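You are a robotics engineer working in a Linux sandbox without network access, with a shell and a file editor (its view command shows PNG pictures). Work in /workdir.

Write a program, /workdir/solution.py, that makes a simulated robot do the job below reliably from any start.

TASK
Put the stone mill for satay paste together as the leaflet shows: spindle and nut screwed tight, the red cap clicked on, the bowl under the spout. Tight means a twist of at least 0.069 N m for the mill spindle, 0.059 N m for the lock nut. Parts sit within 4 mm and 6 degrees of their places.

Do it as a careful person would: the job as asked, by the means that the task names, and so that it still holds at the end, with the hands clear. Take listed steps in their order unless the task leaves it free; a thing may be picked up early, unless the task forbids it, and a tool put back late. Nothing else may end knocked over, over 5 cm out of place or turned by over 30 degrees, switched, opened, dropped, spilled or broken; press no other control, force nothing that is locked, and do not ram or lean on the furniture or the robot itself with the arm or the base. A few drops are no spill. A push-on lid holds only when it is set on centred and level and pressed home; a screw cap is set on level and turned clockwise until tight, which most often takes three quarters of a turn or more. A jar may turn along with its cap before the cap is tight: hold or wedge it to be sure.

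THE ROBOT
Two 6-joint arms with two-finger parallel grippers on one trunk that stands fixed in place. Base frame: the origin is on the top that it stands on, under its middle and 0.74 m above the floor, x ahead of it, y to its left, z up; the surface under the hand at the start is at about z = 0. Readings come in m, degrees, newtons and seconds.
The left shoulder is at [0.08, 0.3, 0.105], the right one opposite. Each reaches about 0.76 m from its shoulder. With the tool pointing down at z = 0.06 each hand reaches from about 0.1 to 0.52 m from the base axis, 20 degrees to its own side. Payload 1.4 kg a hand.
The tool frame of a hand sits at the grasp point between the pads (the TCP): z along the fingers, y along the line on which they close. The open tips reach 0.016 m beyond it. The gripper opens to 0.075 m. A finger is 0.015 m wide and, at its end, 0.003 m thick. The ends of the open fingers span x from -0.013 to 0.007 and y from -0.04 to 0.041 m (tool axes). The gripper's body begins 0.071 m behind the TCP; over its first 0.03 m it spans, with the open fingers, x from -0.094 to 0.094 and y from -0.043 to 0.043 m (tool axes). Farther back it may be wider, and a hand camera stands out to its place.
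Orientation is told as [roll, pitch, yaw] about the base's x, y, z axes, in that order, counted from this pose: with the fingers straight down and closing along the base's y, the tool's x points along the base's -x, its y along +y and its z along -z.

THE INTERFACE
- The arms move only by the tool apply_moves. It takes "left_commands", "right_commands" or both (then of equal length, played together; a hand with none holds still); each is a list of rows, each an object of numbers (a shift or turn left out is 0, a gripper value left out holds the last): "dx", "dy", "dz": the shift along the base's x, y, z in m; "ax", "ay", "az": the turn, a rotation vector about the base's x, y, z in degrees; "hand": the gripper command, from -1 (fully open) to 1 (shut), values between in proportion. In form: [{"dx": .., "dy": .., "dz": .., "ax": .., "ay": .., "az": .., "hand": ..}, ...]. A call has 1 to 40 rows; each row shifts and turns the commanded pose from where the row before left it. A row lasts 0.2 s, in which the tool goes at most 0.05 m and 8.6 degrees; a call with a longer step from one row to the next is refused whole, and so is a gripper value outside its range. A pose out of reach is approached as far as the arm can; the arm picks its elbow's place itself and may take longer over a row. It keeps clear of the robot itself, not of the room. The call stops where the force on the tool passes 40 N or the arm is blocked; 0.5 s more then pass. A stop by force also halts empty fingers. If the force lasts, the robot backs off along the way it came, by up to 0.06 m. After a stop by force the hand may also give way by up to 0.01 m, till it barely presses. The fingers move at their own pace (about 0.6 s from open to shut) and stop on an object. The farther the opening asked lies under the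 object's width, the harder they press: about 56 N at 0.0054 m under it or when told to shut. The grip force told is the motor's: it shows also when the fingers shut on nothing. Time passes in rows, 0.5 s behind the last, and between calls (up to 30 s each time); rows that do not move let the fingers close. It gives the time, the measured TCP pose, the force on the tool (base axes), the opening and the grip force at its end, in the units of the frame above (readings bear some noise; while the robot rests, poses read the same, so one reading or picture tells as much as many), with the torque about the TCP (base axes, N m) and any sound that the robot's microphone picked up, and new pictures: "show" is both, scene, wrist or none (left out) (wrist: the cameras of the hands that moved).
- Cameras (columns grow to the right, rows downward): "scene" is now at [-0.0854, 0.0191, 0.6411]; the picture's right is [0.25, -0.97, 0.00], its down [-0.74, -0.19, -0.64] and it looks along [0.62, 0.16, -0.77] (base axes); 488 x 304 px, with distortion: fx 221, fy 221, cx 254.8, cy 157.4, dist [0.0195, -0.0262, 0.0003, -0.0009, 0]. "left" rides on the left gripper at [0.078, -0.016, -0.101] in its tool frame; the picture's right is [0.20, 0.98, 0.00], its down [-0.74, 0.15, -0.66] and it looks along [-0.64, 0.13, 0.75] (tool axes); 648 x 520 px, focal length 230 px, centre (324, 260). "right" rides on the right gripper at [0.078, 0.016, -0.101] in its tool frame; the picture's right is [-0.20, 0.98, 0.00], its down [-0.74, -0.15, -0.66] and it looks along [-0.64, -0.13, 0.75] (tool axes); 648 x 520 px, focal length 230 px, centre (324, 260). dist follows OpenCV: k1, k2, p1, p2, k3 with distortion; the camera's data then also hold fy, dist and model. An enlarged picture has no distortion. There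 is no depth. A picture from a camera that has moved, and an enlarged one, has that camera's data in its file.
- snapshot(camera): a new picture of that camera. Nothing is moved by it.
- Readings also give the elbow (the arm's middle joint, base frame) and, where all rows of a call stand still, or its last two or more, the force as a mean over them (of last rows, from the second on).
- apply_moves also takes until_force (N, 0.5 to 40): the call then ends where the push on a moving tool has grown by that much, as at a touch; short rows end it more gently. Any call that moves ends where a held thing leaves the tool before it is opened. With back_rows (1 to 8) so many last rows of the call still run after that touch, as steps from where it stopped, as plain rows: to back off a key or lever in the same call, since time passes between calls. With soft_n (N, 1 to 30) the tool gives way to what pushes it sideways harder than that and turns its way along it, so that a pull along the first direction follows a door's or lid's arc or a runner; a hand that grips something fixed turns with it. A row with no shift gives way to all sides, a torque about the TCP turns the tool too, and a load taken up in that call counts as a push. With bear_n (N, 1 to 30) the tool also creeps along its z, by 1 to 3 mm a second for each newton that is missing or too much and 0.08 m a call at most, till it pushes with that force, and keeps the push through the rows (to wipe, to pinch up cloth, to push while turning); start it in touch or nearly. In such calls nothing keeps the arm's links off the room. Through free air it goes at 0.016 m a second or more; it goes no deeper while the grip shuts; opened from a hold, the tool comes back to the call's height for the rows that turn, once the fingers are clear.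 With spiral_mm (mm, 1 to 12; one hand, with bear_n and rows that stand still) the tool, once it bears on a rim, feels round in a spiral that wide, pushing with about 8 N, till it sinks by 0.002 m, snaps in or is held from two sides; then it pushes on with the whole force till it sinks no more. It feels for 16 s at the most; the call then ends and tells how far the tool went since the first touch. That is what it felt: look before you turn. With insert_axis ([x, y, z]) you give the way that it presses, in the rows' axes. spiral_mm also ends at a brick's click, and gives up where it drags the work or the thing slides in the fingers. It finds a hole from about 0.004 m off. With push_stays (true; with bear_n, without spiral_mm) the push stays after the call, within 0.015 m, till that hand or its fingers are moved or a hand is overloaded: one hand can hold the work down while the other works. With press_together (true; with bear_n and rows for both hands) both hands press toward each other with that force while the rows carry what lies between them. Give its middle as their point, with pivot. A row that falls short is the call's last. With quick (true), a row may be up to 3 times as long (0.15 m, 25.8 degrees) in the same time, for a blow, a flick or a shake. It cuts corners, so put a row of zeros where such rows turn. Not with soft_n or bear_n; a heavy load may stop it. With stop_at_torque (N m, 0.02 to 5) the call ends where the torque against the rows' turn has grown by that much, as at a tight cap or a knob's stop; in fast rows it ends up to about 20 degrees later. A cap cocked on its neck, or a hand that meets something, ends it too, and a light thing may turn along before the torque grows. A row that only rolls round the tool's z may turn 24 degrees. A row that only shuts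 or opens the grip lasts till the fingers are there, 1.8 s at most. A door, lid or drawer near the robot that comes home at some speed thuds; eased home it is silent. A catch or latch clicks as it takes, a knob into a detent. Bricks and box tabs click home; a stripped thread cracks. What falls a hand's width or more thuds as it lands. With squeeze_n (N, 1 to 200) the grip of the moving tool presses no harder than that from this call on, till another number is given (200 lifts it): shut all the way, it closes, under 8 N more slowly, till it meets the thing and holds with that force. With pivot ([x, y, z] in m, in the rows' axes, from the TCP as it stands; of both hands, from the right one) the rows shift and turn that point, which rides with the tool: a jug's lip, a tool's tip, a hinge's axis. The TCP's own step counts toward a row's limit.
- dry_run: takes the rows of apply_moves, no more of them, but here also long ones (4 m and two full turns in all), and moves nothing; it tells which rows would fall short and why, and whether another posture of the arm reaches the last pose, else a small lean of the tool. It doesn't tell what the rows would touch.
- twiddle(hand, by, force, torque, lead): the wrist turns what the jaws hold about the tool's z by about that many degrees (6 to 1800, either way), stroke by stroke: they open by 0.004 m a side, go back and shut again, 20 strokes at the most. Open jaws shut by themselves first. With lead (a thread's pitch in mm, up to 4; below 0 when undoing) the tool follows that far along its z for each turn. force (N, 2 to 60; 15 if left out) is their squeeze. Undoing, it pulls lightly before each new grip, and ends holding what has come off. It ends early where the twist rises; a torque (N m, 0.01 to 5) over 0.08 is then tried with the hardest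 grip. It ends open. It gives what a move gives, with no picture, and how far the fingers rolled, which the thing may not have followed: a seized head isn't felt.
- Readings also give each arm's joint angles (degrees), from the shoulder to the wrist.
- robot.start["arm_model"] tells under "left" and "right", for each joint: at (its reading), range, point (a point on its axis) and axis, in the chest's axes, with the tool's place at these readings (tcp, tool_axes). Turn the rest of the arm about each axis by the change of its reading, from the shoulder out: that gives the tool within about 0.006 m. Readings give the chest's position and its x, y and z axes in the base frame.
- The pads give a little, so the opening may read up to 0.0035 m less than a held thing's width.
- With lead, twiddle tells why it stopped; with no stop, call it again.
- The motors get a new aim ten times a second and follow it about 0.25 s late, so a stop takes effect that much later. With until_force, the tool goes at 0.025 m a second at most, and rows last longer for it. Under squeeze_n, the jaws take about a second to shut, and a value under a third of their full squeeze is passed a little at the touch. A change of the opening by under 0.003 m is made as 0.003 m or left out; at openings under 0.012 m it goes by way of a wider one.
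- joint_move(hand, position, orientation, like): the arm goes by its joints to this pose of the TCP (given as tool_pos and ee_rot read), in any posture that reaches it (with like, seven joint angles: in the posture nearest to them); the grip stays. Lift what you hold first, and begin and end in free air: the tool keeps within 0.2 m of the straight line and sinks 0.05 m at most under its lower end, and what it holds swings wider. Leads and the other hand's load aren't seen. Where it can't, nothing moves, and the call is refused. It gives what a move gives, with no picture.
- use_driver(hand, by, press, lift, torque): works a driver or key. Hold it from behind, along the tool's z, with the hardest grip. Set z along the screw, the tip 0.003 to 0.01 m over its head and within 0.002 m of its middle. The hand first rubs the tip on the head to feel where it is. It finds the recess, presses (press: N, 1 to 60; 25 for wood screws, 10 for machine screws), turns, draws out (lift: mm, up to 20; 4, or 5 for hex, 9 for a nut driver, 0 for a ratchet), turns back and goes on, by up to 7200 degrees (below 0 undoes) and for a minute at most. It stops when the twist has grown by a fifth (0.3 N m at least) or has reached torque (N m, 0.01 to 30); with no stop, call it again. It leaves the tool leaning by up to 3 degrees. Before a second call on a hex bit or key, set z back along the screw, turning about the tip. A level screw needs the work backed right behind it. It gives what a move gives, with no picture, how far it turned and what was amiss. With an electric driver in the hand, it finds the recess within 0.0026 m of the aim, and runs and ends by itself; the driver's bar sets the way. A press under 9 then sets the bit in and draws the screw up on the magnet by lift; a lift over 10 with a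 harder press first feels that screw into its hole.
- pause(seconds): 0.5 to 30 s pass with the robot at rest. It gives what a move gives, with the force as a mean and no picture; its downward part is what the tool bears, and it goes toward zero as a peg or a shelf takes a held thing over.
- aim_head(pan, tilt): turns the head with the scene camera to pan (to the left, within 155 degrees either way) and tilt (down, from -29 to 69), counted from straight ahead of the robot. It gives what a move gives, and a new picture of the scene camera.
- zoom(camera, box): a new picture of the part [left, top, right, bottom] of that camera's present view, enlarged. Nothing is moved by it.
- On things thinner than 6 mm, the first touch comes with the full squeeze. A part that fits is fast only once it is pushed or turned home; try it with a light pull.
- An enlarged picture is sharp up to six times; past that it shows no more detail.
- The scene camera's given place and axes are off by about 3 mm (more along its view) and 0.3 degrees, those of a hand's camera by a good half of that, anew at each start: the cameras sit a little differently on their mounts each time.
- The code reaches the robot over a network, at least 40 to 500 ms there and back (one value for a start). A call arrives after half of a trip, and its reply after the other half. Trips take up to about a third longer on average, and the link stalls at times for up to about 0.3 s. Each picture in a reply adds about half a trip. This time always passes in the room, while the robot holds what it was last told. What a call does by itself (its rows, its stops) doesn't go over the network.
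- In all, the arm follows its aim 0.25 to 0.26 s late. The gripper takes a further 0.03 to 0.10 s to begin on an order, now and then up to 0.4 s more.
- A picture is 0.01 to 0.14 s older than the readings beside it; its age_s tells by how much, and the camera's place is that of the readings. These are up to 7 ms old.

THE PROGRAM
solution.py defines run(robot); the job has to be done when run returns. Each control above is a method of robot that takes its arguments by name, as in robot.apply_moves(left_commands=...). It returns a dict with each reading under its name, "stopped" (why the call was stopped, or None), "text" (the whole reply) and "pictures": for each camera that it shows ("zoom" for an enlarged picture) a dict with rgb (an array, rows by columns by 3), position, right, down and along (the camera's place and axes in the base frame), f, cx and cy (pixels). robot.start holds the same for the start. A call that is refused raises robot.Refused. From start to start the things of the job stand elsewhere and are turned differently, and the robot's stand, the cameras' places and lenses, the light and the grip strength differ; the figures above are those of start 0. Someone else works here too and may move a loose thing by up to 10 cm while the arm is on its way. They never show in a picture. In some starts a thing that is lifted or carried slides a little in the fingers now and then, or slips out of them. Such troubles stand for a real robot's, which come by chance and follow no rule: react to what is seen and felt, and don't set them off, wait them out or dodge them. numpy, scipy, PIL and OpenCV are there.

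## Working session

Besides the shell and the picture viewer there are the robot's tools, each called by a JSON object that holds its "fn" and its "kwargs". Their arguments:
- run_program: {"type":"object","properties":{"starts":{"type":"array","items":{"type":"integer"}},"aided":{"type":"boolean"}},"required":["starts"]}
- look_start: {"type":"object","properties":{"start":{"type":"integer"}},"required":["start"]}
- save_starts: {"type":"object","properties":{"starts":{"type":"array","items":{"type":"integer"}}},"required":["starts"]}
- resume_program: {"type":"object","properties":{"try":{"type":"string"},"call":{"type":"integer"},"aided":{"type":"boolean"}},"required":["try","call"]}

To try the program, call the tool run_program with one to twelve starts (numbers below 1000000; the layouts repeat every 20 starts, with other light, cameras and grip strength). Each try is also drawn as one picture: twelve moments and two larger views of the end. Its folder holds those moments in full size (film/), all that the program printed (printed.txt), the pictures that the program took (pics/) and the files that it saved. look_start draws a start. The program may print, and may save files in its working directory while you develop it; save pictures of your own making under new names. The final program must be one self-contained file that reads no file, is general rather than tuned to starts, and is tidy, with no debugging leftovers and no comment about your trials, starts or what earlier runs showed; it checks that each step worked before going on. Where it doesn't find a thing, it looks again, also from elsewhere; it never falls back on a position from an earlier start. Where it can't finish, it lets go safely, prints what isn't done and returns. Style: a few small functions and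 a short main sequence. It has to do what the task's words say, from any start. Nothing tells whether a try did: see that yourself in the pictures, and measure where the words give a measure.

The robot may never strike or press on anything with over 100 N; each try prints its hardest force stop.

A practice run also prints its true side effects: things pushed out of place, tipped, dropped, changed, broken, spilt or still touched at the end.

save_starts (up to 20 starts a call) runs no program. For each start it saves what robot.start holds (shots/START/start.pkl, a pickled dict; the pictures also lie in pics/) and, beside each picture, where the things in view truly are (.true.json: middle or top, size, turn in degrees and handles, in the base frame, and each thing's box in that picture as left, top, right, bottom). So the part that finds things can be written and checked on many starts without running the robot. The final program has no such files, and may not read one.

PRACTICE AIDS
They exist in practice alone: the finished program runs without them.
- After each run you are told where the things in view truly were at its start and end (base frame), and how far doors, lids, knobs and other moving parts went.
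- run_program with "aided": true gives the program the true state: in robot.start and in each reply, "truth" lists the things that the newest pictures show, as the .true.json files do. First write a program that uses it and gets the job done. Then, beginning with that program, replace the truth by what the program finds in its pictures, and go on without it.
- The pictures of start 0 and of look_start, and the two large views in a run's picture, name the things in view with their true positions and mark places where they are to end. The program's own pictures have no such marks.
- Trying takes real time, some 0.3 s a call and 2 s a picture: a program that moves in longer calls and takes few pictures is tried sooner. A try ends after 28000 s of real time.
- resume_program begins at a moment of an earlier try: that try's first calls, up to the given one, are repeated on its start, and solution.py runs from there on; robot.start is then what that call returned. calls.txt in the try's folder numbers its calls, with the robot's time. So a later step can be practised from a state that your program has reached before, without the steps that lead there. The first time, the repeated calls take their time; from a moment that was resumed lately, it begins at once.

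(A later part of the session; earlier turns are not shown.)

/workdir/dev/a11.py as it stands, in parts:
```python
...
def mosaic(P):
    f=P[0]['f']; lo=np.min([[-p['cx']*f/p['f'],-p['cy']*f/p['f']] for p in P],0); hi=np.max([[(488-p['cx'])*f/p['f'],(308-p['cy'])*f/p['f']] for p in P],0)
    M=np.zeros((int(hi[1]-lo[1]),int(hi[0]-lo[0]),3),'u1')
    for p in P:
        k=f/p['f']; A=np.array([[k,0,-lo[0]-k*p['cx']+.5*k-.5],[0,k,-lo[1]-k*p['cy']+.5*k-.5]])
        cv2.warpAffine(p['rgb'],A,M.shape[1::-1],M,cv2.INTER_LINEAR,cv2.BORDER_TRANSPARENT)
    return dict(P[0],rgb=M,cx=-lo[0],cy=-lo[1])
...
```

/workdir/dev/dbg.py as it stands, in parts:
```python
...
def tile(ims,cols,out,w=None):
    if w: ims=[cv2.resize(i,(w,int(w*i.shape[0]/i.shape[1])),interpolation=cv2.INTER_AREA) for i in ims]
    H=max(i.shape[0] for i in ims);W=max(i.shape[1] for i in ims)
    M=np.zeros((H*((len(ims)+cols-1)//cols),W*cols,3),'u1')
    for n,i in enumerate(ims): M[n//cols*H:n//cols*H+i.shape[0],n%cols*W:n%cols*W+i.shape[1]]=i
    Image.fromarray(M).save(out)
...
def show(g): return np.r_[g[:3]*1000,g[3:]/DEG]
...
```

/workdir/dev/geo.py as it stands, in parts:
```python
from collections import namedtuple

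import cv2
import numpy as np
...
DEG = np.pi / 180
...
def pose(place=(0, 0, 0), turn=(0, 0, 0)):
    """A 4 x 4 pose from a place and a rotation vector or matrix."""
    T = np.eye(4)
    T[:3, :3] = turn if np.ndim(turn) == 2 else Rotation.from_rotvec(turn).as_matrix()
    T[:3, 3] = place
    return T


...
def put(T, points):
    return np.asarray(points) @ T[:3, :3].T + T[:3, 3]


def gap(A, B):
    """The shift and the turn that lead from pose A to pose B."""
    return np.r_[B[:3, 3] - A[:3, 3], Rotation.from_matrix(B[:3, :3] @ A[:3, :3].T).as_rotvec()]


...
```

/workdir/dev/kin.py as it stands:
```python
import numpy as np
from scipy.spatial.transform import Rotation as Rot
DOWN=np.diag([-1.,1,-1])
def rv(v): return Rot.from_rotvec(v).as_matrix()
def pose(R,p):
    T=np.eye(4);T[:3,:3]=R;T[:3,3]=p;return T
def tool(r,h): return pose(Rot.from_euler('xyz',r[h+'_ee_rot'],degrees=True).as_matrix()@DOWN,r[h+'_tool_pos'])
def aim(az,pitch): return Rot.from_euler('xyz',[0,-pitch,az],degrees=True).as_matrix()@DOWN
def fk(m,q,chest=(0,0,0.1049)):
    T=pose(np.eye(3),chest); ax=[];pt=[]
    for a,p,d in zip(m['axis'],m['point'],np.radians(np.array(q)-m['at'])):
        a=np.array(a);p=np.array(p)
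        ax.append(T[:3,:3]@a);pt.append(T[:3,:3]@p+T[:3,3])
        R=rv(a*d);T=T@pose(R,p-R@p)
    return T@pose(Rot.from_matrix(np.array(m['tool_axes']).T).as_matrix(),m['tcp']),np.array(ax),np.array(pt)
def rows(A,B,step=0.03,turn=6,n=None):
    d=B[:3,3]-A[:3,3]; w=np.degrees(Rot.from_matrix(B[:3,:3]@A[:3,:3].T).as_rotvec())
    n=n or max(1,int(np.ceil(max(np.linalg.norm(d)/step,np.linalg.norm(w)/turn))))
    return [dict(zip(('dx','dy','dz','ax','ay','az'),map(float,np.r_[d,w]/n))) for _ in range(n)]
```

View /workdir/start0/pics/000_scene.png

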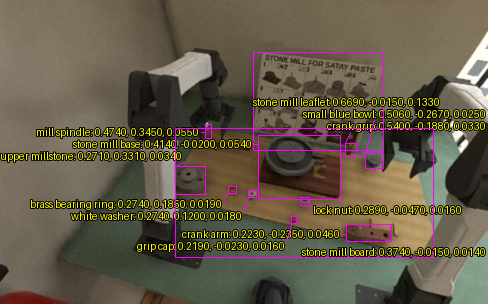

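```bash
cd /workdir && ls dev runs runs/005_start0 runs/007_start0 && cat dev/a10.py && cat dev/a11.py && cat dev/a7.py && cat lay.py && python3 lay.py | head -60
```

```text
dev:
a1.py
a10.py
a11.py
a2.py
a3.py
a4.py
a5.py
a6.py
a7.py
a8.py
a9.py
calib.pkl
dbg.py
geo.py
kin.py
mill0.py

runs:
002_start0
003_start0
004_start0
005_start0
006_start15
006_start17
006_start4
006_start8
007_start0
007_start1
007_start2
007_start3
007_start4
007_start5
007_start6
007_start7
007_start8
007_start9

runs/005_start0:
calls.txt
film
film.png
log.pkl
pics
printed.txt
solution.py

runs/007_start0:
calls.txt
film
film.png
log.pkl
pics
printed.txt
solution.py
from dbg import *
import inspect,sys
def ring(ri=6.5,ro=13,h=5,c=.8): return lathe([(ri,h/2),(ri,h),(ro-c,h),(ro,h-c),(ro,c),(ro-c,0),(ri,0),(ri,h/2)])
def washer(ri=6.5,ro=12.5,h=4,c=.8): return ring(ri,ro,h,c)
def stone(ro=47,h1=30,rb=25,h=49,ri=6.5,xp=37,rp=4.7,xf=-36,rf=6.2,c=.5): return join(lathe([(0,h),(rb,h),(rb,h1),(ro,h1),(ro,0),(0,0)],step=7),hole(ri,h),hole(rp,h1,xp),hole(rf,h1,xf))
def crank(x0=-16,x1=106,w=14,t=11,cr=10,ri=6.5,xp=37,rp=4.7,xq=92,rq=4,h=69,c=1): return join(slab(x0,x1,-w,w,0,t,cr),hole(ri,t),hole(rp,t,xp),lathe([(0,h),(rq-c,h),(rq,h-c),(rq,t)],xq,step=3,sides=24))
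def peg(r=8,h=53,z=37,rs=4,c=1.2,ct=1.5): return lathe([(0,h),(r-c,h),(r,h-c),(r,z+c),(r-c,z),(rs,z),(rs,ct),(rs-ct,0),(0,0)])
def nut(ri=4.2,ro=13.2,h=14,c=.8): return ring(ri,ro,h,c)
def grip(ri=4.5,re=10,ro=12,h=48,z1=14,c=1.2): return lathe([(ri,h/2),(ri,h),(re-c,h),(re,h-c),(ro,h-z1),(ro,z1),(re,c),(re-c,0),(ri,0),(ri,h/2)])
def cap(ro=9,h=14,z1=11,r2=7.5,z2=13,c=.7): return lathe([(0,h),(r2,z2),(ro,z1),(ro,c),(ro-c,0),(4,0),(4,8),(0,8)])
def hopper(ro=19,h=60,z3=54,r3=18.5,z2=34,r2=8,z1=13,r1=7.5,rs=5.5,zc=3,rc=4,ri=17.5): return lathe([(4,30),(ri,h),(ro,h),(r3,z3),(r2,z2),(r1,z1),(rs,z1),(rs,zc),(rc,0),(3,0),(3,20)])
def bowl(ro=28,h=32,z2=20,r2=27,z1=9,r1=21.5,rf=18,zf=6,ri=26): return lathe([(0,7),(ri-6,10),(ri,h),(ro,h),(r2,z2),(r1,z1),(rf,zf),(rf,0),(0,0)],step=4)
def spindle(r=6,rt=4,z2=78,h=92,c=1,ct=1): return lathe([(0,h),(rt-ct,h),(rt,h-ct),(rt,z2),(r-c,z2),(r,z2-c),(r,18)],step=3)
P={'brass bearing ring':(ring,['ro']),'white washer':(washer,['ro']),'upper millstone':(stone,['ro','c']),'crank arm':(crank,['x1','c']),'drive peg':(peg,['h']),'lock nut':(nut,['h']),'crank grip':(grip,['h']),'grip cap':(cap,['ro']),'feed hopper':(hopper,['h']),'small blue bowl':(bowl,['ro']),'mill spindle':(spindle,['r','h'])}
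log=pickle.load(open('runs/005_start0/log.pkl','rb'))
truth={}
for t,r in log[:12]:
    for x in r.get('truth',[]): truth[x['name']]=x
ims=[]
for n,(make,fixed) in P.items():
    par={k:p.default for k,p in inspect.signature(make).parameters.items()}; sh=make(**par); t=truth[n]
    T0=pose([*t['centre'][:2],t['foot_top_z'][0]],[0,0,t['yaw']*DEG]); cases=[]
    if n=='crank arm': T0=pose(t['centre'],Rotation.from_euler('xyz',[-17,0,95],degrees=True).as_matrix())@pose([-.045,0,-.0345])
    for tag,r in log:
        if tag in('scene '+n,'hand '+n):
            v=V(r['pictures']['zoom']); hand=tag[0]=='h'; T=T0
            if hand and n=='feed hopper': continue
            sp=[.01]*3+[.04]*3 if hand else [.004]*3+[.004]*3
            if n in('crank arm','upper millstone'): sp=sp[:3]+([.2]*3 if n=='crank arm' else sp[3:5]+[.1])
            Ts=[T]+([T@pose(turn=[0,0,np.pi])] if n=='upper millstone' else [])+([pose(t['centre'],Rotation.from_euler('xyz',[17,0,95],degrees=True).as_matrix())@pose([-.045,0,-.0345])] if n=='crank arm' else [])
            F=max([fit([v],sh,X,sp,reaches=(20,20,15,12,8,8,5,3,2) if hand else (6,6,4,3,2)) for T in Ts for X in slides(v,sh,T,200 if hand else 25,slack=5 if hand else 1)],key=lambda f:f.score)
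            cases.append([v,F.pose,sp,()])
    print(n)
    par=dims(make,par,[k for k in par if k not in fixed],cases,rounds=10,reach=(6,4,3))
    for c in cases[:2]:
        im=overlay(c[0],[(make(**par),c[1])],2 if c is cases[0] else 1,dot=1.3)
        px=c[0].pixels(put(c[1],make(**par).points))*(2 if c is cases[0] else 1)
        if c is not cases[0]: px=c[0].size-px
        m=(px.max(0)+px.min(0))/2; w=int((px.max(0)-px.min(0)).max()*1.12)
        ims.append(cv2.resize(cv2.getRectSubPix(im,(w,w),tuple(m)),(320,320),interpolation=cv2.INTER_CUBIC))
tile(ims,6,'/tmp/a.png')
from dbg import *
def mosaic(P):
    f=P[0]['f']; lo=np.min([[-p['cx']*f/p['f'],-p['cy']*f/p['f']] for p in P],0); hi=np.max([[(488-p['cx'])*f/p['f'],(308-p['cy'])*f/p['f']] for p in P],0)
    M=np.zeros((int(hi[1]-lo[1]),int(hi[0]-lo[0]),3),'u1')
    for p in P:
        k=f/p['f']; A=np.array([[k,0,-lo[0]-k*p['cx']+.5*k-.5],[0,k,-lo[1]-k*p['cy']+.5*k-.5]])
        cv2.warpAffine(p['rgb'],A,M.shape[1::-1],M,cv2.INTER_LINEAR,cv2.BORDER_TRANSPARENT)
    return dict(P[0],rgb=M,cx=-lo[0],cy=-lo[1])
if __name__=='__main__':
  ims=[]
  for s in (8,):
    log=pickle.load(open(f'runs/007_start{s}/log.pkl','rb'))
    P=[r['pictures']['zoom'] for t,r in log if t=='survey']
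    print([(round(p['f']),round(p['cx']),round(p['cy']),p['along'].round(2)) for p in P[:3]])
    ims.append(mosaic(P)['rgb'])
  tile(ims,1,'/tmp/a.png')
from dbg import *
import kin
out=pickle.load(open('dev/calib.pkl','rb'))
J6=[0,1,3,4,5,6]
from collections import defaultdict
G=defaultdict(list)
def cx(v): return np.cross(np.eye(3),v)
for s,h,T0,r,m,F,cam in out:
    Tr=kin.tool(r,h); Tt=T0@inv(F.pose)@Tr
    q=np.array(r[h+'_joint angles']); _,ax,pt=kin.fk(m,q)
    J=np.c_[np.cross(ax,Tr[:3,3]-pt),ax][J6].T
    R=Tr[:3,:3]; Z=np.zeros((3,3))
    tool=np.block([[R,Z],[Z,R]])
    b=Tr[:3,3]-pt[0]
    base=np.block([[np.eye(3),-cx(b)],[Z,np.eye(3)]])
    # gravity torque
    ms=[(1.5,(pt[1]+pt[3])/2,1),(1.0,(pt[3]+pt[4])/2,3),(.45,pt[5],4),(.35,pt[6],5),(.7,put(Tr,[-.044,0,-.1]),6)]
    tau=np.array([sum(np.cross(p-pt[j],[0,0,-9.8*w])@ax[j] for w,p,l in ms if l>=j) for j in J6])
    prev=G[s,h][-1]['q'] if G[s,h] else q
    G[s,h].append(dict(q=q,g=gap(Tr,Tt),J=J,tool=tool,base=base,tau=tau,sg=np.sign(q-prev)[J6],sc=F.score))
W=np.r_[[1000]*3,[1/DEG*3]*3]
def run(name,blocks,pr=False):
    res=[]
    for k,L in G.items():
        A=np.vstack([np.hstack([b(l) for b in blocks])*W[:,None] for l in L]); y=np.hstack([l['g']*W for l in L])
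        x=np.linalg.solve(A.T@A+.1*np.eye(A.shape[1]),A.T@y); e=((y-A@x).reshape(-1,6)/W)
        res.append(e)
        if pr: print(k,x,np.array([show(z) for z in e]).std(0))
    print(name,np.array([show(z) for z in np.vstack(res)]).std(0))
jo=lambda l:l['J']*DEG
tr=lambda l:l['tool'][:,3:]*DEG
tt=lambda l:l['tool'][:,:3]*MM
wt=lambda l:l['base'][:,:3]*MM
wr=lambda l:l['base'][:,3:]*DEG*.3
gr=lambda l:(l['J']*l['tau']*DEG)[:,1:]*[.1,.1,.5,.5,.5]
sg=lambda l:l['J']*l['sg']*DEG*.2
gs=lambda l:l['J']*np.sign(l['tau'].round(3))*DEG*.3
lin=lambda l:l['J']*np.radians(l['q'][J6]-[45,15,80,60,90,0])*DEG
run('jo',[jo]);run('tool',[tr,tt]);run('jo+tr',[jo,tr]);run('jo+tr+tt',[jo,tr,tt],1);run('+w',[jo,tr,tt,wt,wr])
run('+gr',[jo,tr,tt,gr]);run('+sg',[jo,tr,tt,sg]);run('+gs',[jo,tr,tt,gs]);run('+lin',[jo,tr,tt,lin]);run('all',[jo,tr,tt,gr,sg,wt])
print()
def run(name,blocks,pr=False):
    res=[]
    for k,L in G.items():
        A=np.vstack([np.hstack([b(l) for b in blocks])*W[:,None] for l in L]); y=np.hstack([l['g']*W for l in L]); w=np.ones(len(y))
        for it in range(10):
            x=np.linalg.solve((A.T*w)@A+.1*np.eye(A.shape[1]),(A.T*w)@y); e=(y-A@x).reshape(-1,6)
            w=np.repeat(1/(1+(e**2).mean(1))**2,6)
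        e=e/W; res.append(e)
        if pr:
            print(k,x)
            for l,z in zip(L,e):
                if np.linalg.norm(z*W)>4: print('    ',l['q'][J6],show(z),round(l['sc'],2))
    print(name,1.48*np.median(np.abs([show(z) for z in np.vstack(res)]),0))
run('jo',[jo]);run('jo+tr+tt',[jo,tr,tt]);run('+w',[jo,tr,tt,wt],1)
run('+gr',[jo,tr,tt,gr,wt]);run('+sg',[jo,tr,tt,sg,wt]);run('+lin',[jo,tr,tt,lin,wt]);run('all',[jo,tr,tt,gr,sg,wt])
import json,glob,pickle
T={}
for s in range(20):
    d={}
    for c in ('scene','left','right'):
        for t in json.load(open(f'shots/{s}/pics/000_{c}.true.json'))['things']:
            d[t['name']]=t
    T[s]=d
names=sorted({n for d in T.values() for n in d})
for n in names:
    print(n)
    for s in range(20):
        t=T[s].get(n)
        if t: print('  ',s,t['centre'],t['size'],t['yaw'],t['tilt'],t['foot_top_z'],{k:v for k,v in t.items() if k not in('name','centre','size','yaw','tilt','foot_top_z','box')})
        else: print('  ',s,None)
brass bearing ring
   0 [0.274, 0.185, 0.019] [0.026, 0.026, 0.005] -90.0 0 [0.016, 0.021] {}
   1 [0.274, 0.285, 0.019] [0.026, 0.026, 0.005] -90.0 0 [0.016, 0.021] {}
   2 [0.224, 0.135, 0.019] [0.026, 0.026, 0.005] -90.0 0 [0.016, 0.021] {}
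   3 [0.274, 0.235, 0.019] [0.026, 0.026, 0.005] -90.0 0 [0.016, 0.021] {}
   4 [0.274, 0.185, 0.019] [0.026, 0.026, 0.005] -90.0 0 [0.016, 0.021] {}
   5 [0.274, 0.185, 0.019] [0.026, 0.026, 0.005] -90.0 0 [0.016, 0.021] {}
   6 [0.274, 0.135, 0.019] [0.026, 0.026, 0.005] -90.0 0 [0.016, 0.021] {}
   7 [0.274, 0.285, 0.019] [0.026, 0.026, 0.005] -90.0 0 [0.016, 0.021] {}
   8 [0.274, 0.185, 0.019] [0.026, 0.026, 0.005] -90.0 0 [0.016, 0.021] {}
   9 [0.224, 0.135, 0.019] [0.026, 0.026, 0.005] -90.0 0 [0.016, 0.021] {}
   10 [0.274, 0.185, 0.019] [0.026, 0.026, 0.005] -90.0 0 [0.016, 0.021] {}
   11 [0.274, 0.185, 0.019] [0.026, 0.026, 0.005] -90.0 0 [0.016, 0.021] {}
   12 [0.274, 0.235, 0.019] [0.026, 0.026, 0.005] -90.0 0 [0.016, 0.021] {}
   13 [0.274, 0.185, 0.019] [0.026, 0.026, 0.005] -90.0 0 [0.016, 0.021] {}
   14 [0.274, 0.135, 0.019] [0.026, 0.026, 0.005] -90.0 0 [0.016, 0.021] {}
   15 [0.224, 0.135, 0.019] [0.026, 0.026, 0.005] -90.0 0 [0.016, 0.021] {}
   16 [0.274, 0.185, 0.019] [0.026, 0.026, 0.005] -90.0 0 [0.016, 0.021] {}
   17 [0.274, 0.185, 0.019] [0.026, 0.026, 0.005] -90.0 0 [0.016, 0.021] {}
   18 [0.274, 0.235, 0.019] [0.026, 0.026, 0.005] -90.0 0 [0.016, 0.021] {}
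   19 [0.274, 0.285, 0.019] [0.026, 0.026, 0.005] -90.0 0 [0.016, 0.021] {}
crank arm
   0 [0.223, -0.235, 0.046] [0.122, 0.028, 0.069] 95.0 17 [0.009, 0.083] {}
   1 [0.166, -0.191, 0.039] [0.122, 0.028, 0.069] -120.0 7 [0.0, 0.079] {}
   2 [0.253, -0.319, 0.046] [0.122, 0.028, 0.069] 91.0 19 [0.009, 0.083] {}
   3 [0.193, -0.226, 0.042] [0.122, 0.028, 0.069] 119.0 13 [-0.001, 0.085] {}
   4 [0.212, -0.199, 0.044] [0.122, 0.028, 0.069] -136.0 0 [0.009, 0.078] {}
   5 [0.17, -0.192, 0.039] [0.122, 0.028, 0.069] 119.0 8 [0.0, 0.079] {}
   6 [0.273, -0.295, 0.051] [0.122, 0.028, 0.069] 95.0 7 [0.009, 0.092] {}
   7 [0.203, -0.177, 0.044] [0.122, 0.028, 0.069] -78.0 0 [0.009, 0.078] {}
   8 [0.193, -0.197, 0.042] [0.122, 0.028, 0.069] 151.0 8 [-0.001, 0.085] {}
   9 [0.16, 0.029, 0.045] [0.122, 0.028, 0.069] 40.0 8 [0.003, 0.087] {}
   10 [0.226, -0.275, 0.044] [0.122, 0.028, 0.069] -175.0 0 [0.009, 0.078] {}
   11 [0.233, -0.285, 0.048] [0.122, 0.028, 0.069] 126.0 5 [0.009, 0.088] {}
   12 [0.317, -0.204, 0.044] [0.122, 0.028, 0.069] 137.0 0 [0.009, 0.078] {}
   13 [0.28, -0.149, 0.044] [0.122, 0.028, 0.069] 77.0 0 [0.009, 0.078] {}
   14 [0.261, -0.286, 0.049] [0.122, 0.028, 0.069] 11.0 18 [0.008, 0.09] {}
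   15 [0.197, -0.003, 0.044] [0.122, 0.028, 0.069] -23.0 0 [0.009, 0.078] {}
   16 [0.275, -0.257, 0.051] [0.122, 0.028, 0.069] 81.0 0 [0.016, 0.085] {}
   17 [0.244, -0.205, 0.046] [0.122, 0.028, 0.069] 60.0 16 [0.009, 0.083] {}
   18 [0.197, -0.172, 0.043] [0.122, 0.028, 0.069] -154.0 9 [0.0, 0.086] {}
   19 [0.167, -0.188, 0.035] [0.122, 0.028, 0.069] -100.0 0 [0.0, 0.069] {}
crank grip
   0 [0.54, -0.188, 0.033] [0.024, 0.024, 0.048] 148.0 0 [0.009, 0.057] {}
   1 [0.451, -0.197, 0.033] [0.024, 0.024, 0.048] 45.0 0 [0.009, 0.057] {}
   2 [0.49, -0.229, 0.033] [0.024, 0.024, 0.048] 50.0 0 [0.009, 0.057] {}
   3 [0.35, -0.139, 0.033] [0.024, 0.024, 0.048] -45.0 0 [0.009, 0.057] {}
   4 [0.404, -0.24, 0.033] [0.024, 0.024, 0.048] 14.0 0 [0.009, 0.057] {}
   5 [0.491, -0.372, 0.033] [0.024, 0.024, 0.048] 180.0 0 [0.009, 0.057] {}
   6 [0.524, -0.107, 0.033] [0.024, 0.024, 0.048] -177.0 0 [0.009, 0.057] {}
   7 [0.47, -0.105, 0.033] [0.024, 0.024, 0.048] 90.0 0 [0.009, 0.057] {}
   8 [0.563, -0.124, 0.025] [0.024, 0.024, 0.048] -102.0 46 [-0.002, 0.053] {}
   9 [0.311, -0.326, 0.033] [0.024, 0.024, 0.048] 111.0 0 [0.009, 0.057] {}
   10 [0.539, -0.238, 0.033] [0.024, 0.024, 0.048] 127.0 0 [0.009, 0.057] {}
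   11 [0.353, -0.263, 0.033] [0.024, 0.024, 0.048] -179.0 0 [0.009, 0.057] {}
   12 [0.538, -0.23, 0.033] [0.024, 0.024, 0.048] -24.0 0 [0.009, 0.057] {}
   13 [0.384, -0.344, 0.033] [0.024, 0.024, 0.048] -95.0 0 [0.009, 0.057] {}
   14 [0.51, -0.269, 0.033] [0.024, 0.024, 0.048] -169.0 0 [0.009, 0.057] {}
   15 [0.482, -0.106, 0.033] [0.024, 0.024, 0.048] 89.0 0 [0.009, 0.057] {}
   16 [0.471, -0.268, 0.033] [0.024, 0.024, 0.048] 106.0 0 [0.009, 0.057] {}Traceback (most recent call last):
  File "/workdir/lay.py", line 14, in <module>
    if t: print('  ',s,t['centre'],t['size'],t['yaw'],t['tilt'],t['foot_top_z'],{k:v for k,v in t.items() if k not in('name','centre','size','yaw','tilt','foot_top_z','box')})
          ~~~~~^^^^^^^^^^^^^^^^^^^^^^^^^^^^^^^^^^^^^^^^^^^^^^^^^^^^^^^^^^^^^^^^^^^^^^^^^^^^^^^^^^^^^^^^^^^^^^^^^^^^^^^^^^^^^^^^^^^^^^^^^^^^^^^^^^^^^^^^^^^^^^^^^^^^^^^^^^^^^^^^
BrokenPipeError: [Errno 32] Broken pipe
```

```bash
cd /workdir && cat > dev/b1.py <<'E'
from a11 import *
ims=[]
for s in (0,8):
    log=pickle.load(open(f'runs/007_start{s}/log.pkl','rb'))
    P=[r['pictures']['zoom'] for t,r in log if t=='survey']
    ims.append(mosaic(P)['rgb'])
tile(ims,1,'/tmp/a.png')
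E
python3 dev/b1.py; ls pics runs/00[234]*/pics | head -80; python3 -c "
import pickle
r=pickle.load(open('shots/0/start.pkl','rb'))
import pprint;pprint.pprint(r['arm_model'],width=200,compact=True)"
```

```text
pics:

runs/002_start0/pics:
000_left.json
000_left.png
000_right.json
000_right.png
000_scene.json
000_scene.png
001_scene.json
001_scene.png
002_zoom.json
002_zoom.png
003_zoom.json
003_zoom.png
004_zoom.json
004_zoom.png
005_zoom.json
005_zoom.png
006_zoom.json
006_zoom.png

runs/003_start0/pics:
000_left.json
000_left.png
000_right.json
000_right.png
000_scene.json
000_scene.png
001_scene.json
001_scene.png
002_zoom.json
002_zoom.png
003_zoom.json
003_zoom.png
004_zoom.json
004_zoom.png
005_zoom.json
005_zoom.png
006_zoom.json
006_zoom.png
007_scene.json
007_scene.png
008_zoom.json
008_zoom.png
009_zoom.json
009_zoom.png
010_zoom.json
010_zoom.png
011_zoom.json
011_zoom.png
012_zoom.json
012_zoom.png
013_zoom.json
013_zoom.png

runs/004_start0/pics:
000_left.json
000_left.png
000_right.json
000_right.png
000_scene.json
000_scene.png
002_left.json
002_left.png
002_scene.json
002_scene.png
048_left.json
048_left.png
048_scene.json
048_scene.png
049_zoom.json
049_zoom.png
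050_left.json
050_left.png
050_scene.json
050_scene.png
051_zoom.json
051_zoom.png
052_left.json
{'left': {'at': [0.42, 25.87, 0.0, 76.5, 78.8, 89.76, 0.4],
          'axis': [[0.0, 0.0, -1.0], [0.0074, 1.0, 0.0], [0.0, 0.0, 0.0], [0.0074, 1.0, 0.0], [0.0074, 1.0, 0.0], [0.9998, -0.0074, -0.0205], [0.0205, 0.004, 0.9998]],
          'point': [[0.06, 0.3, -0.0409], [0.08, 0.2998, 0.0], [0.08, 0.2998, 0.0], [0.1952, 0.299, 0.2376], [0.4474, 0.2971, 0.2437], [0.4853, 0.2968, 0.1689], [0.4451, 0.297, 0.1344]],
          'range': [[-148.0, 173.0], [-88.0, 118.0], [0.0, 0.0], [2.0, 175.0], [-88.0, 88.0], [2.0, 178.0], [-118.0, 118.0]],
          'slides': [False, False, False, False, False, False, False],
          'tcp': [0.3984, 0.2965, 0.0044],
          'tool_axes': [[-0.9998, 0.0004, 0.0205], [0.0003, 1.0, -0.004], [-0.0205, -0.004, -0.9998]]},
 'right': {'at': [0.37, 26.62, 0.0, 73.68, 81.72, 89.77, 0.29],
           'axis': [[0.0, 0.0, 1.0], [-0.0064, 1.0, 0.0], [0.0, 0.0, 0.0], [-0.0064, 1.0, 0.0], [-0.0064, 1.0, 0.0], [-0.9994, -0.0064, 0.0353], [-0.0353, 0.0038, -0.9994]],
           'point': [[0.06, -0.3, -0.0409], [0.08, -0.2998, 0.0], [0.08, -0.2998, 0.0], [0.1983, -0.2991, 0.236], [0.4501, -0.2975, 0.2513], [0.4869, -0.2973, 0.1759], [0.4462, -0.2974, 0.142]],
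           'range': [[-148.0, 173.0], [-88.0, 118.0], [0.0, 0.0], [2.0, 175.0], [-88.0, 88.0], [2.0, 178.0], [-118.0, 118.0]],
           'slides': [False, False, False, False, False, False, False],
           'tcp': [0.3976, -0.2969, 0.0127],
           'tool_axes': [[-0.9994, -0.0014, 0.0353], [-0.0012, 1.0, 0.0039], [-0.0353, 0.0038, -0.9994]]}}
```

View /tmp/a.png

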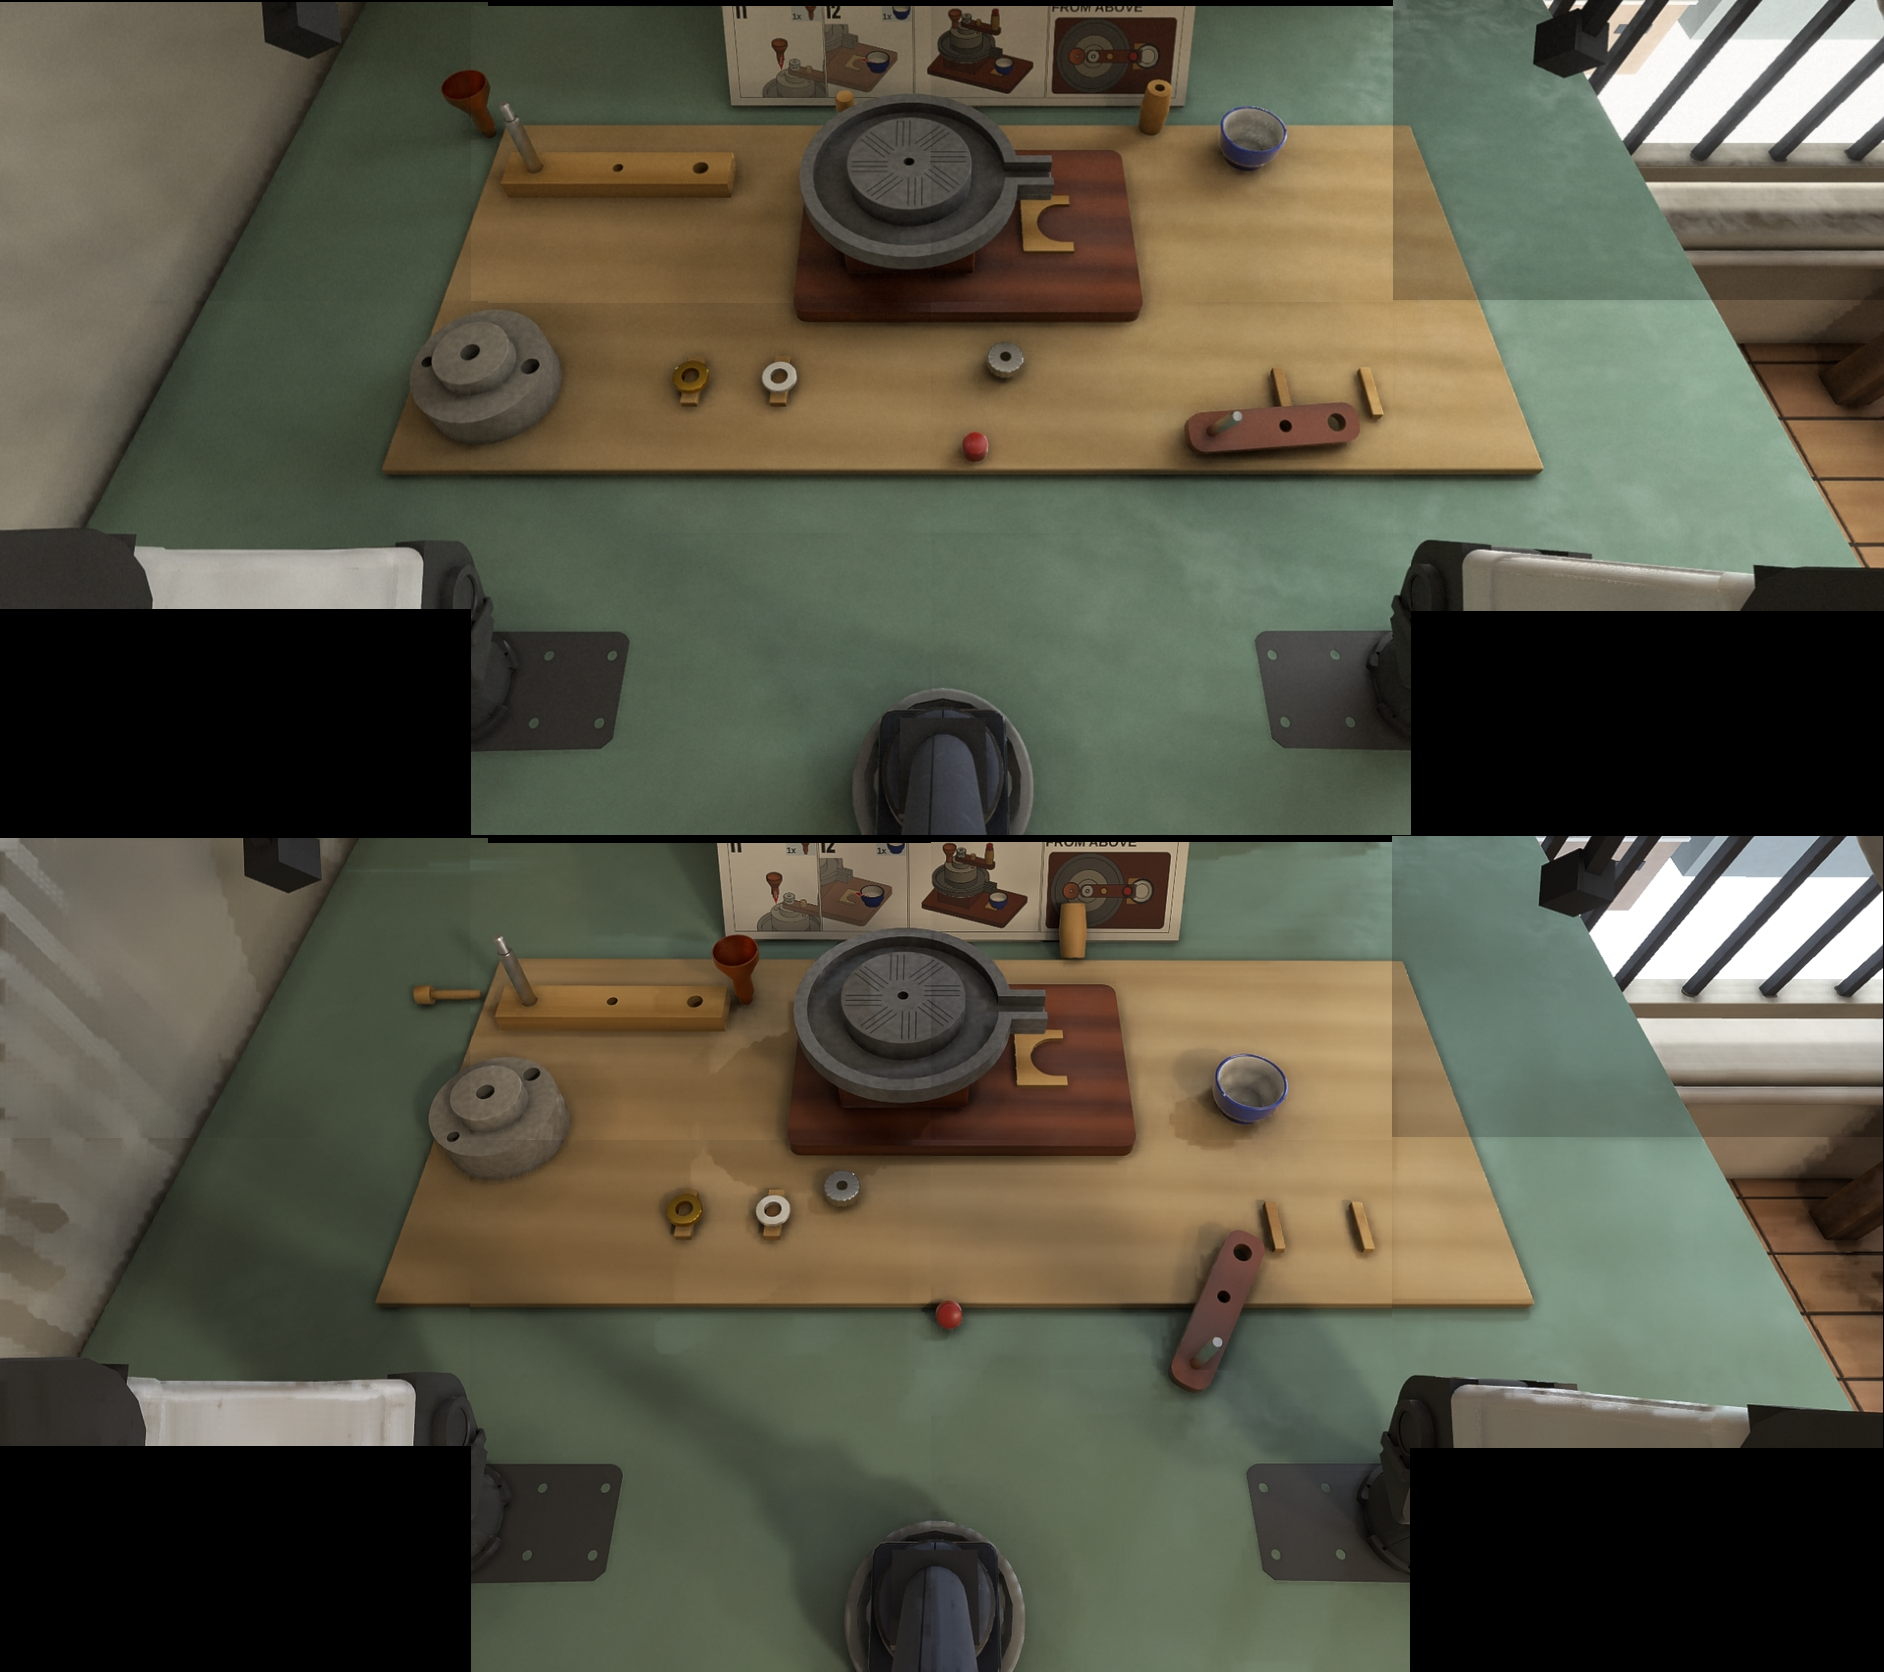

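```bash
cd /workdir && cat > dev/b2.py <<'E'
from dbg import *
import kin
for s in (0,1,7):
    r=pickle.load(open(f'shots/{s}/start.pkl','rb'))
    for h in('left','right'):
        m=r['arm_model'][h]; p=np.array(m['point']); a=np.array(m['axis'])
        t=np.linalg.lstsq(np.c_[a[5],-a[6]],p[6]-p[5],rcond=None)[0]; W=p[5]+a[5]*t[0]
        print(s,h,p[0],np.linalg.norm(p[3]-p[1])*1e3,np.linalg.norm(p[4]-p[3])*1e3,np.linalg.norm(W-p[4])*1e3,np.array(m['tool_axes'])@(W-m['tcp'])*1e3,np.dot(W-p[4],a[5])*1e3)
log=pickle.load(open('runs/007_start0/log.pkl','rb'))
m=log[0][1]['arm_model']
for t,r in log[::4]:
    if t.startswith('calib'):
        h=t.split()[1]; print(list(r[h+'_tool_pos']),list(r[h+'_ee_rot']),list(r[h+'_joint angles']),show(gap(kin.fk(m[h],r[h+'_joint angles'])[0],kin.tool(r,h))))
print(log[20][1]['text'])
print({k:v for k,v in list(log[20][1]['pictures'].values())[0].items() if k!='rgb'})
E
python3 dev/b2.py; tail -3 runs/007_start5/printed.txt; tail -3 runs/007_start7/printed.txt
```

```text
0 left [ 0.06  0.3  -0.04] 264.0557516889189 252.2809148548498 74.00736333186552 [ -44.03   -0.05 -166.25] -0.05919536209835526
0 right [ 0.06 -0.3  -0.04] 263.99124985499043 252.26947893076567 74.05402923596674 [ -44.01   -0.07 -166.26] 0.03958885593026061
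1 left [ 0.06  0.3  -0.04] 264.01213987239305 252.2973840530258 74.0115050816758 [ -43.99    0.   -166.33] -0.005834568904227298
1 right [ 0.06 -0.3  -0.04] 264.0364747530159 252.27691134941384 73.95769889121419 [ -43.97   -0.02 -166.31] 0.04891956494285349
7 left [ 0.06  0.3  -0.04] 264.011874732937 252.220320355042 74.05079427175023 [ -43.94   -0.03 -166.23] -0.025836575937154712
7 right [ 0.06 -0.3  -0.04] 264.0360202699624 252.23169903880049 74.00651834513069 [ -43.93   -0.07 -166.36] 0.004358422174985216
[0.4005, 0.068, 0.1494] [0.1, -39.0, -18.2] [37.6, 6.0, 0.0, 98.2, 38.3, 102.1, 15.2] [ 0.05  0.47 -0.66  0.06  0.11  0.13]
[0.3848, 0.0082, 0.1833] [0.1, -20.5, -17.9] [42.9, 33.4, 0.0, 47.1, 80.7, 98.6, 23.6] [-0.03 -0.07 -0.49  0.08  0.09  0.  ]
[0.2318, 0.1359, 0.1607] [0.2, -42.2, -23.7] [53.2, -34.1, 0.0, 126.9, 48.9, 109.5, 22.7] [-0.09 -0.22 -0.07  0.04  0.08  0.05]
[0.246, 0.0286, 0.187] [0.0, -15.3, 1.4] [55.8, 11.9, 0.0, 76.0, 83.6, 102.8, 56.2] [ 0.18 -0.   -0.05  0.05  0.03  0.05]
[0.2735, -0.108, 0.1446] [0.0, -31.4, 42.7] [41.8, -15.8, 0.0, 116.5, 48.0, 89.5, -0.7] [-0.   -0.16  0.35  0.02 -0.12  0.04]
[0.3462, -0.0017, 0.1646] [0.3, -24.1, -7.9] [49.3, 25.9, 0.0, 63.2, 77.0, 109.9, 54.8] [-0.41  0.02 -0.06 -0.06  0.02  0.1 ]
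[0.2197, 0.0713, 0.1488] [0.4, -11.4, -10.5] [65.3, 31.3, 0.0, 57.9, 87.6, 101.0, 75.5] [0.03 0.03 0.47 0.04 0.04 0.05]
[0.3949, -0.0812, 0.1494] [0.0, -19.4, 84.4] [31.6, 24.2, 0.0, 68.7, 75.1, 74.7, -51.2] [ 0.27  0.26 -0.01  0.05  0.01 -0.02]
clock: 33.5
left_tool_pos: [0.4005, 0.068, 0.1494]
left_ee_rot: [0.1, -39.0, -18.2]
left_contact_force: [2.6, -0.8, 0.5]
left_moment: [-0.01, 0.07, 0.03]
left_opening: 0.0751
left_gripper_force: 0.2
left_joint angles: [37.6, 6.0, 0.0, 98.2, 38.3, 102.1, 15.2]
left_elbow: [0.098, 0.2711, 0.368]
right_tool_pos: [0.4014, -0.3277, 0.3862]
right_ee_rot: [0.4, -75.0, -5.2]
right_contact_force: [-0.9, -0.5, -1.1]
right_moment: [0.01, -0.01, 0.01]
right_opening: 0.0751
right_gripper_force: 0.0
right_joint angles: [-4.5, -23.5, 0.0, 92.5, 36.0, 90.4, 0.2]
right_elbow: [-0.025, -0.2929, 0.347]
left joints allow a turn about the tool's z of: [140.0, -100.0]
chest position: [-0.0001, 0.0, 0.1049]
chest axes: [[1.0, 0.0, 0.0], [0.0, 1.0, 0.0], [0.0, 0.0, 1.0]]
head pan, tilt: [0.0, 55.0]
{'position': array([0.28, 0.09, 0.18]), 'right': array([ 0.16,  0.98, -0.13]), 'down': array([0.2 , 0.1 , 0.97]), 'along': array([ 0.97, -0.18, -0.18]), 'f': 230.2, 'cx': 324.0, 'cy': 260.0, 'age_s': 0.041}
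Refused: 305 is not a number from 0 to 304
Refused: 305 is not a number from 0 to 304
```

```bash
cd /workdir && cat > dev/kin2.py <<'E'
DOWN = np.diag([-1.0, 1.0, -1.0])
SHOULDER, UPPER_ARM, FOREARM, WRIST_LINK = np.array([0.02, 0, 0.1049]), 0.264, 0.2523, 0.074
WRIST = np.array([-0.044, 0, -0.1663])
LIMITS = np.array([[-140, -28, 19, -11.8, -88, -118], [140, 178, 170, 164, 88, 118]]) * DEG


def about(axis, angles):
    """Rotation matrices about the x, y or z axis."""
    angles = np.asarray(angles, float)
    return Rotation.from_rotvec(angles.reshape(-1, 1) * np.eye(3)[axis]).as_matrix().reshape(*angles.shape, 3, 3)


def aim(heading, pitch):
    """The tool's orientation with level jaws, the fingers leaning toward the heading."""
    return about(2, heading) @ about(1, -np.asarray(pitch)) @ DOWN


def joints(T, base):
    """Joint angles for tool poses: swing, upper arm, elbow, wrist pitch, wrist yaw, roll."""
    wrist = put(T, WRIST) - base
    swing = np.arctan2(wrist[..., 1], wrist[..., 0])
    R = about(2, -swing) @ T[..., :3, :3]
    pitch = np.arctan2(R[..., 0, 2], -R[..., 2, 2])
    R = about(1, pitch) @ R
    out = np.hypot(wrist[..., 0], wrist[..., 1]) - SHOULDER[0] - WRIST_LINK * np.sin(pitch)
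    up = wrist[..., 2] - SHOULDER[2] + WRIST_LINK * np.cos(pitch)
    elbow = np.arccos(np.clip((UPPER_ARM ** 2 + FOREARM ** 2 - out ** 2 - up ** 2) / (2 * UPPER_ARM * FOREARM), -1, 1))
    lift = np.arctan2(up, out) + np.arctan2(FOREARM * np.sin(elbow), UPPER_ARM - FOREARM * np.cos(elbow))
    return np.stack([swing, lift, elbow, pitch - lift - elbow + np.pi, np.arcsin(R[..., 1, 2]), np.arctan2(R[..., 0, 1], -R[..., 0, 0])], -1)


def links(q, base):
    """The frames of the six joints, and the tool's pose."""
    q = np.moveaxis(q, -1, 0)
    steps = [(base, about(2, q[0])), (SHOULDER, about(1, -q[1])), ((UPPER_ARM, 0, 0), about(1, np.pi - q[2])), ((FOREARM, 0, 0), about(1, -q[3])),
             ((0, 0, -WRIST_LINK), about(0, q[4])), ((0, 0, 0), DOWN @ about(2, q[5])), (-WRIST, np.eye(3))]
    return list(accumulate((pose(*step) for step in steps), np.matmul))


def screws(q, base):
    """The twist about the origin that each joint gives the tool, as columns."""
    frames = np.array(links(q, base)[:6])
    axes = frames[range(6), :3, (2, 1, 1, 1, 0, 2)] * np.c_[[1, -1, -1, -1, 1, 1]]
    return np.c_[np.cross(frames[:, :3, 3], axes), axes].T
E
python3 - <<'E'
import re
s=open('/workdir/dev/geo.py').read()
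s=s.replace('''    T = np.eye(4)
    T[:3, :3] = turn if np.ndim(turn) == 2 else Rotation.from_rotvec(turn).as_matrix()
    T[:3, 3] = place
    return T''','''    R = np.asarray(turn) if np.ndim(turn) > 1 else Rotation.from_rotvec(np.array(turn, float)).as_matrix()
    T = np.tile(np.eye(4), (*np.broadcast_shapes(np.shape(place)[:-1], R.shape[:-2]), 1, 1))
    T[..., :3, :3], T[..., :3, 3] = R, place
    return T''').replace('''    return np.asarray(points) @ T[:3, :3].T + T[:3, 3]''','''    """Points, as rows, carried by one pose or by each of several."""
    turned = np.asarray(points) @ np.swapaxes(T[..., :3, :3], -1, -2)
    return turned + (T[..., :3, 3] if np.ndim(points) == 1 else T[..., None, :3, 3])''').replace('from collections import namedtuple\n','from collections import namedtuple\nfrom itertools import accumulate\n').replace('"""A 4 x 4 pose from a place and a rotation vector or matrix."""','"""4 x 4 poses from places and a rotation vector or rotation matrices."""')
open('/workdir/dev/geo.py','w').write(s)
E
cat > dev/b3.py <<'E'
from dbg import *
import kin
exec(open('dev/kin2.py').read())
log=pickle.load(open('runs/007_start0/log.pkl','rb'))
for t,r in log[::4]:
    if t.startswith('calib'):
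        h=t.split()[1]; base=np.array([.06,.3 if h=='left' else -.3,0]); T=kin.tool(r,h); q=joints(T,base)
        d=np.array([1,2,3,-1,2,1])*1e-4; tw=screws(q,base)@d; g=gap(T,links(q+d,base)[-1])
        print(q/DEG,np.array(r[h+'_joint angles'])[[0,1,3,4,5,6]],show(gap(T,links(q,base)[-1])),show(g-np.r_[tw[:3]+np.cross(tw[3:],T[:3,3]),tw[3:]]))
print(np.abs(aim(.3,.5)-kin.aim(.3/DEG,.5/DEG)).max(), joints(np.array([T,T]),base).shape, links(np.array([q,q]),base)[-1].shape)
E
python3 dev/b3.py
cat > dev/exp1.py <<'E'
import pickle
def run(robot):
    r=robot.start; log=[('start',r)]
    tool=lambda r,h: pose(r[h+'_tool_pos'],Rotation.from_euler('xyz',r[h+'_ee_rot'],degrees=True).as_matrix()@DOWN)
    cmd={h:tool(r,h) for h in ('left','right')}; base={'left':np.array([.06,.3,0]),'right':np.array([.06,-.3,0])}
    def keep(tag,res): log.append((tag,res)); return res
    def go(h,B,tag='',hand=None,extra=[{}],**kw):
        g=gap(cmd[h],B); n=int(max(np.linalg.norm(g[:3])/.04,np.linalg.norm(g[3:])/DEG/8))+1
        R=[dict(zip(('dx','dy','dz','ax','ay','az'),map(float,np.r_[g[:3],g[3:]/DEG]/n))) for _ in range(n)]
        if hand is not None: R[0]['hand']=hand
        r=robot.apply_moves(**{h+'_commands':R+extra},**kw); cmd[h]=B; r['cmd']=B
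        if r['stopped']: print(tag,r['stopped'])
        keep(tag,r)
    park={h:pose([.40,s*.33,.40],aim(s*5*DEG,75*DEG)) for h,s in (('left',1),('right',-1))}
    for h in cmd:
        go(h,pose([0,0,.04])@cmd[h]); go(h,park[h])
    p=keep('scene',robot.aim_head(pan=0,tilt=55))['pictures']['scene']
    f=p['f']; w=int(.5*f); hh=int(w*308/488)
    for v,us in ((-.30,(-.96,-.48,0,.48)),(.01,(-.96,-.48,0,.48)),(.25,(-.48,0))):
        for u in us:
            u0=int(np.clip(p['cx']+(u-.01)*f,0,488-w)); v0=min(int(p['cy']+v*f),304-hh)
            keep('survey',robot.zoom(camera='scene',box=[u0,v0,u0+w,v0+hh]))
    rng=np.random.default_rng(int(f*10))
    h='left'
    for az,pt,P in ((-35,35,[.38,.05,.23]),(10,40,[.3,.2,.17])):
        T=pose(P,aim(az*DEG,pt*DEG)); go(h,T); q0=joints(T,base[h]); q=q0.copy()
        for i in range(40):
            q=q+rng.normal(0,1,6)*DEG*rng.choice([.15,.5])*np.array([.6,.6,.6,1,1,1])-.1*(q-q0)
            go(h,links(q,base[h])[-1],'step',extra=[])
            if i%10==9: go(h,cmd[h],'wait',extra=[{}]*4)
    go(h,pose([.33,.12,.22],aim(0,40*DEG)))
    for hand in (-1,0,.6):
        go(h,cmd[h],hand=hand);go(h,cmd[h])
        keep('own %g'%hand,robot.zoom(camera=h,box=[224-90,200,224+190,200+224]))
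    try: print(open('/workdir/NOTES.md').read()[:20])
    except Exception as e: print(e)
    pickle.dump(log,open('log.pkl','wb'))
E
cat dev/geo.py dev/kin2.py dev/exp1.py > solution.py
```

```text
[-37.56  83.96  95.52  37.87  12.14 -15.28] [ 37.6   6.   98.2  38.3 102.1  15.2] [-0. -0. -0.  0. -0. -0.] [-0.  0.  0.  0.  0.  0.]
[-42.92  56.5  146.74  -4.56   8.61 -23.62] [42.9 33.4 47.1 80.7 98.6 23.6] [ 0.  0. -0. -0. -0. -0.] [-0.  0.  0.  0. -0.  0.]
[-53.27 124.02  66.93  27.23  19.54 -22.82] [ 53.2 -34.1 126.9  48.9 109.5  22.7] [ 0. -0.  0. -0.  0.  0.] [-0.  0.  0.  0.  0.  0.]
[-55.79  78.04 117.85  -7.45  12.81 -56.24] [ 55.8  11.9  76.   83.6 102.8  56.2] [ 0.  0.  0. -0. -0. -0.] [-0.  0.  0.  0. -0.  0.]
[ 41.81 105.92  77.23  28.25   0.46  -0.76] [ 41.8 -15.8 116.5  48.   89.5  -0.7] [ 0. -0.  0. -0.  0. -0.] [-0. -0.  0. -0.  0.  0.]
[ 49.36  64.13 130.51  -0.78 -19.91  54.75] [ 49.3  25.9  63.2  77.  109.9  54.8] [ 0. -0.  0. -0.  0. -0.] [-0. -0.  0.  0.  0.  0.]
[ 65.28  58.68 136.   -11.45 -10.95  75.43] [ 65.3  31.3  57.9  87.6 101.   75.5] [-0. -0.  0. -0. -0. -0.] [-0. -0.  0. -0.  0.  0.]
[ 31.59  65.75 125.13   1.13  15.34 -51.19] [ 31.6  24.2  68.7  75.1  74.7 -51.2] [ 0. -0.  0. -0. -0. -0.] [-0. -0.  0.  0.  0.  0.]
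1.1102230246251565e-16 (2, 6) (2, 4, 4)
```

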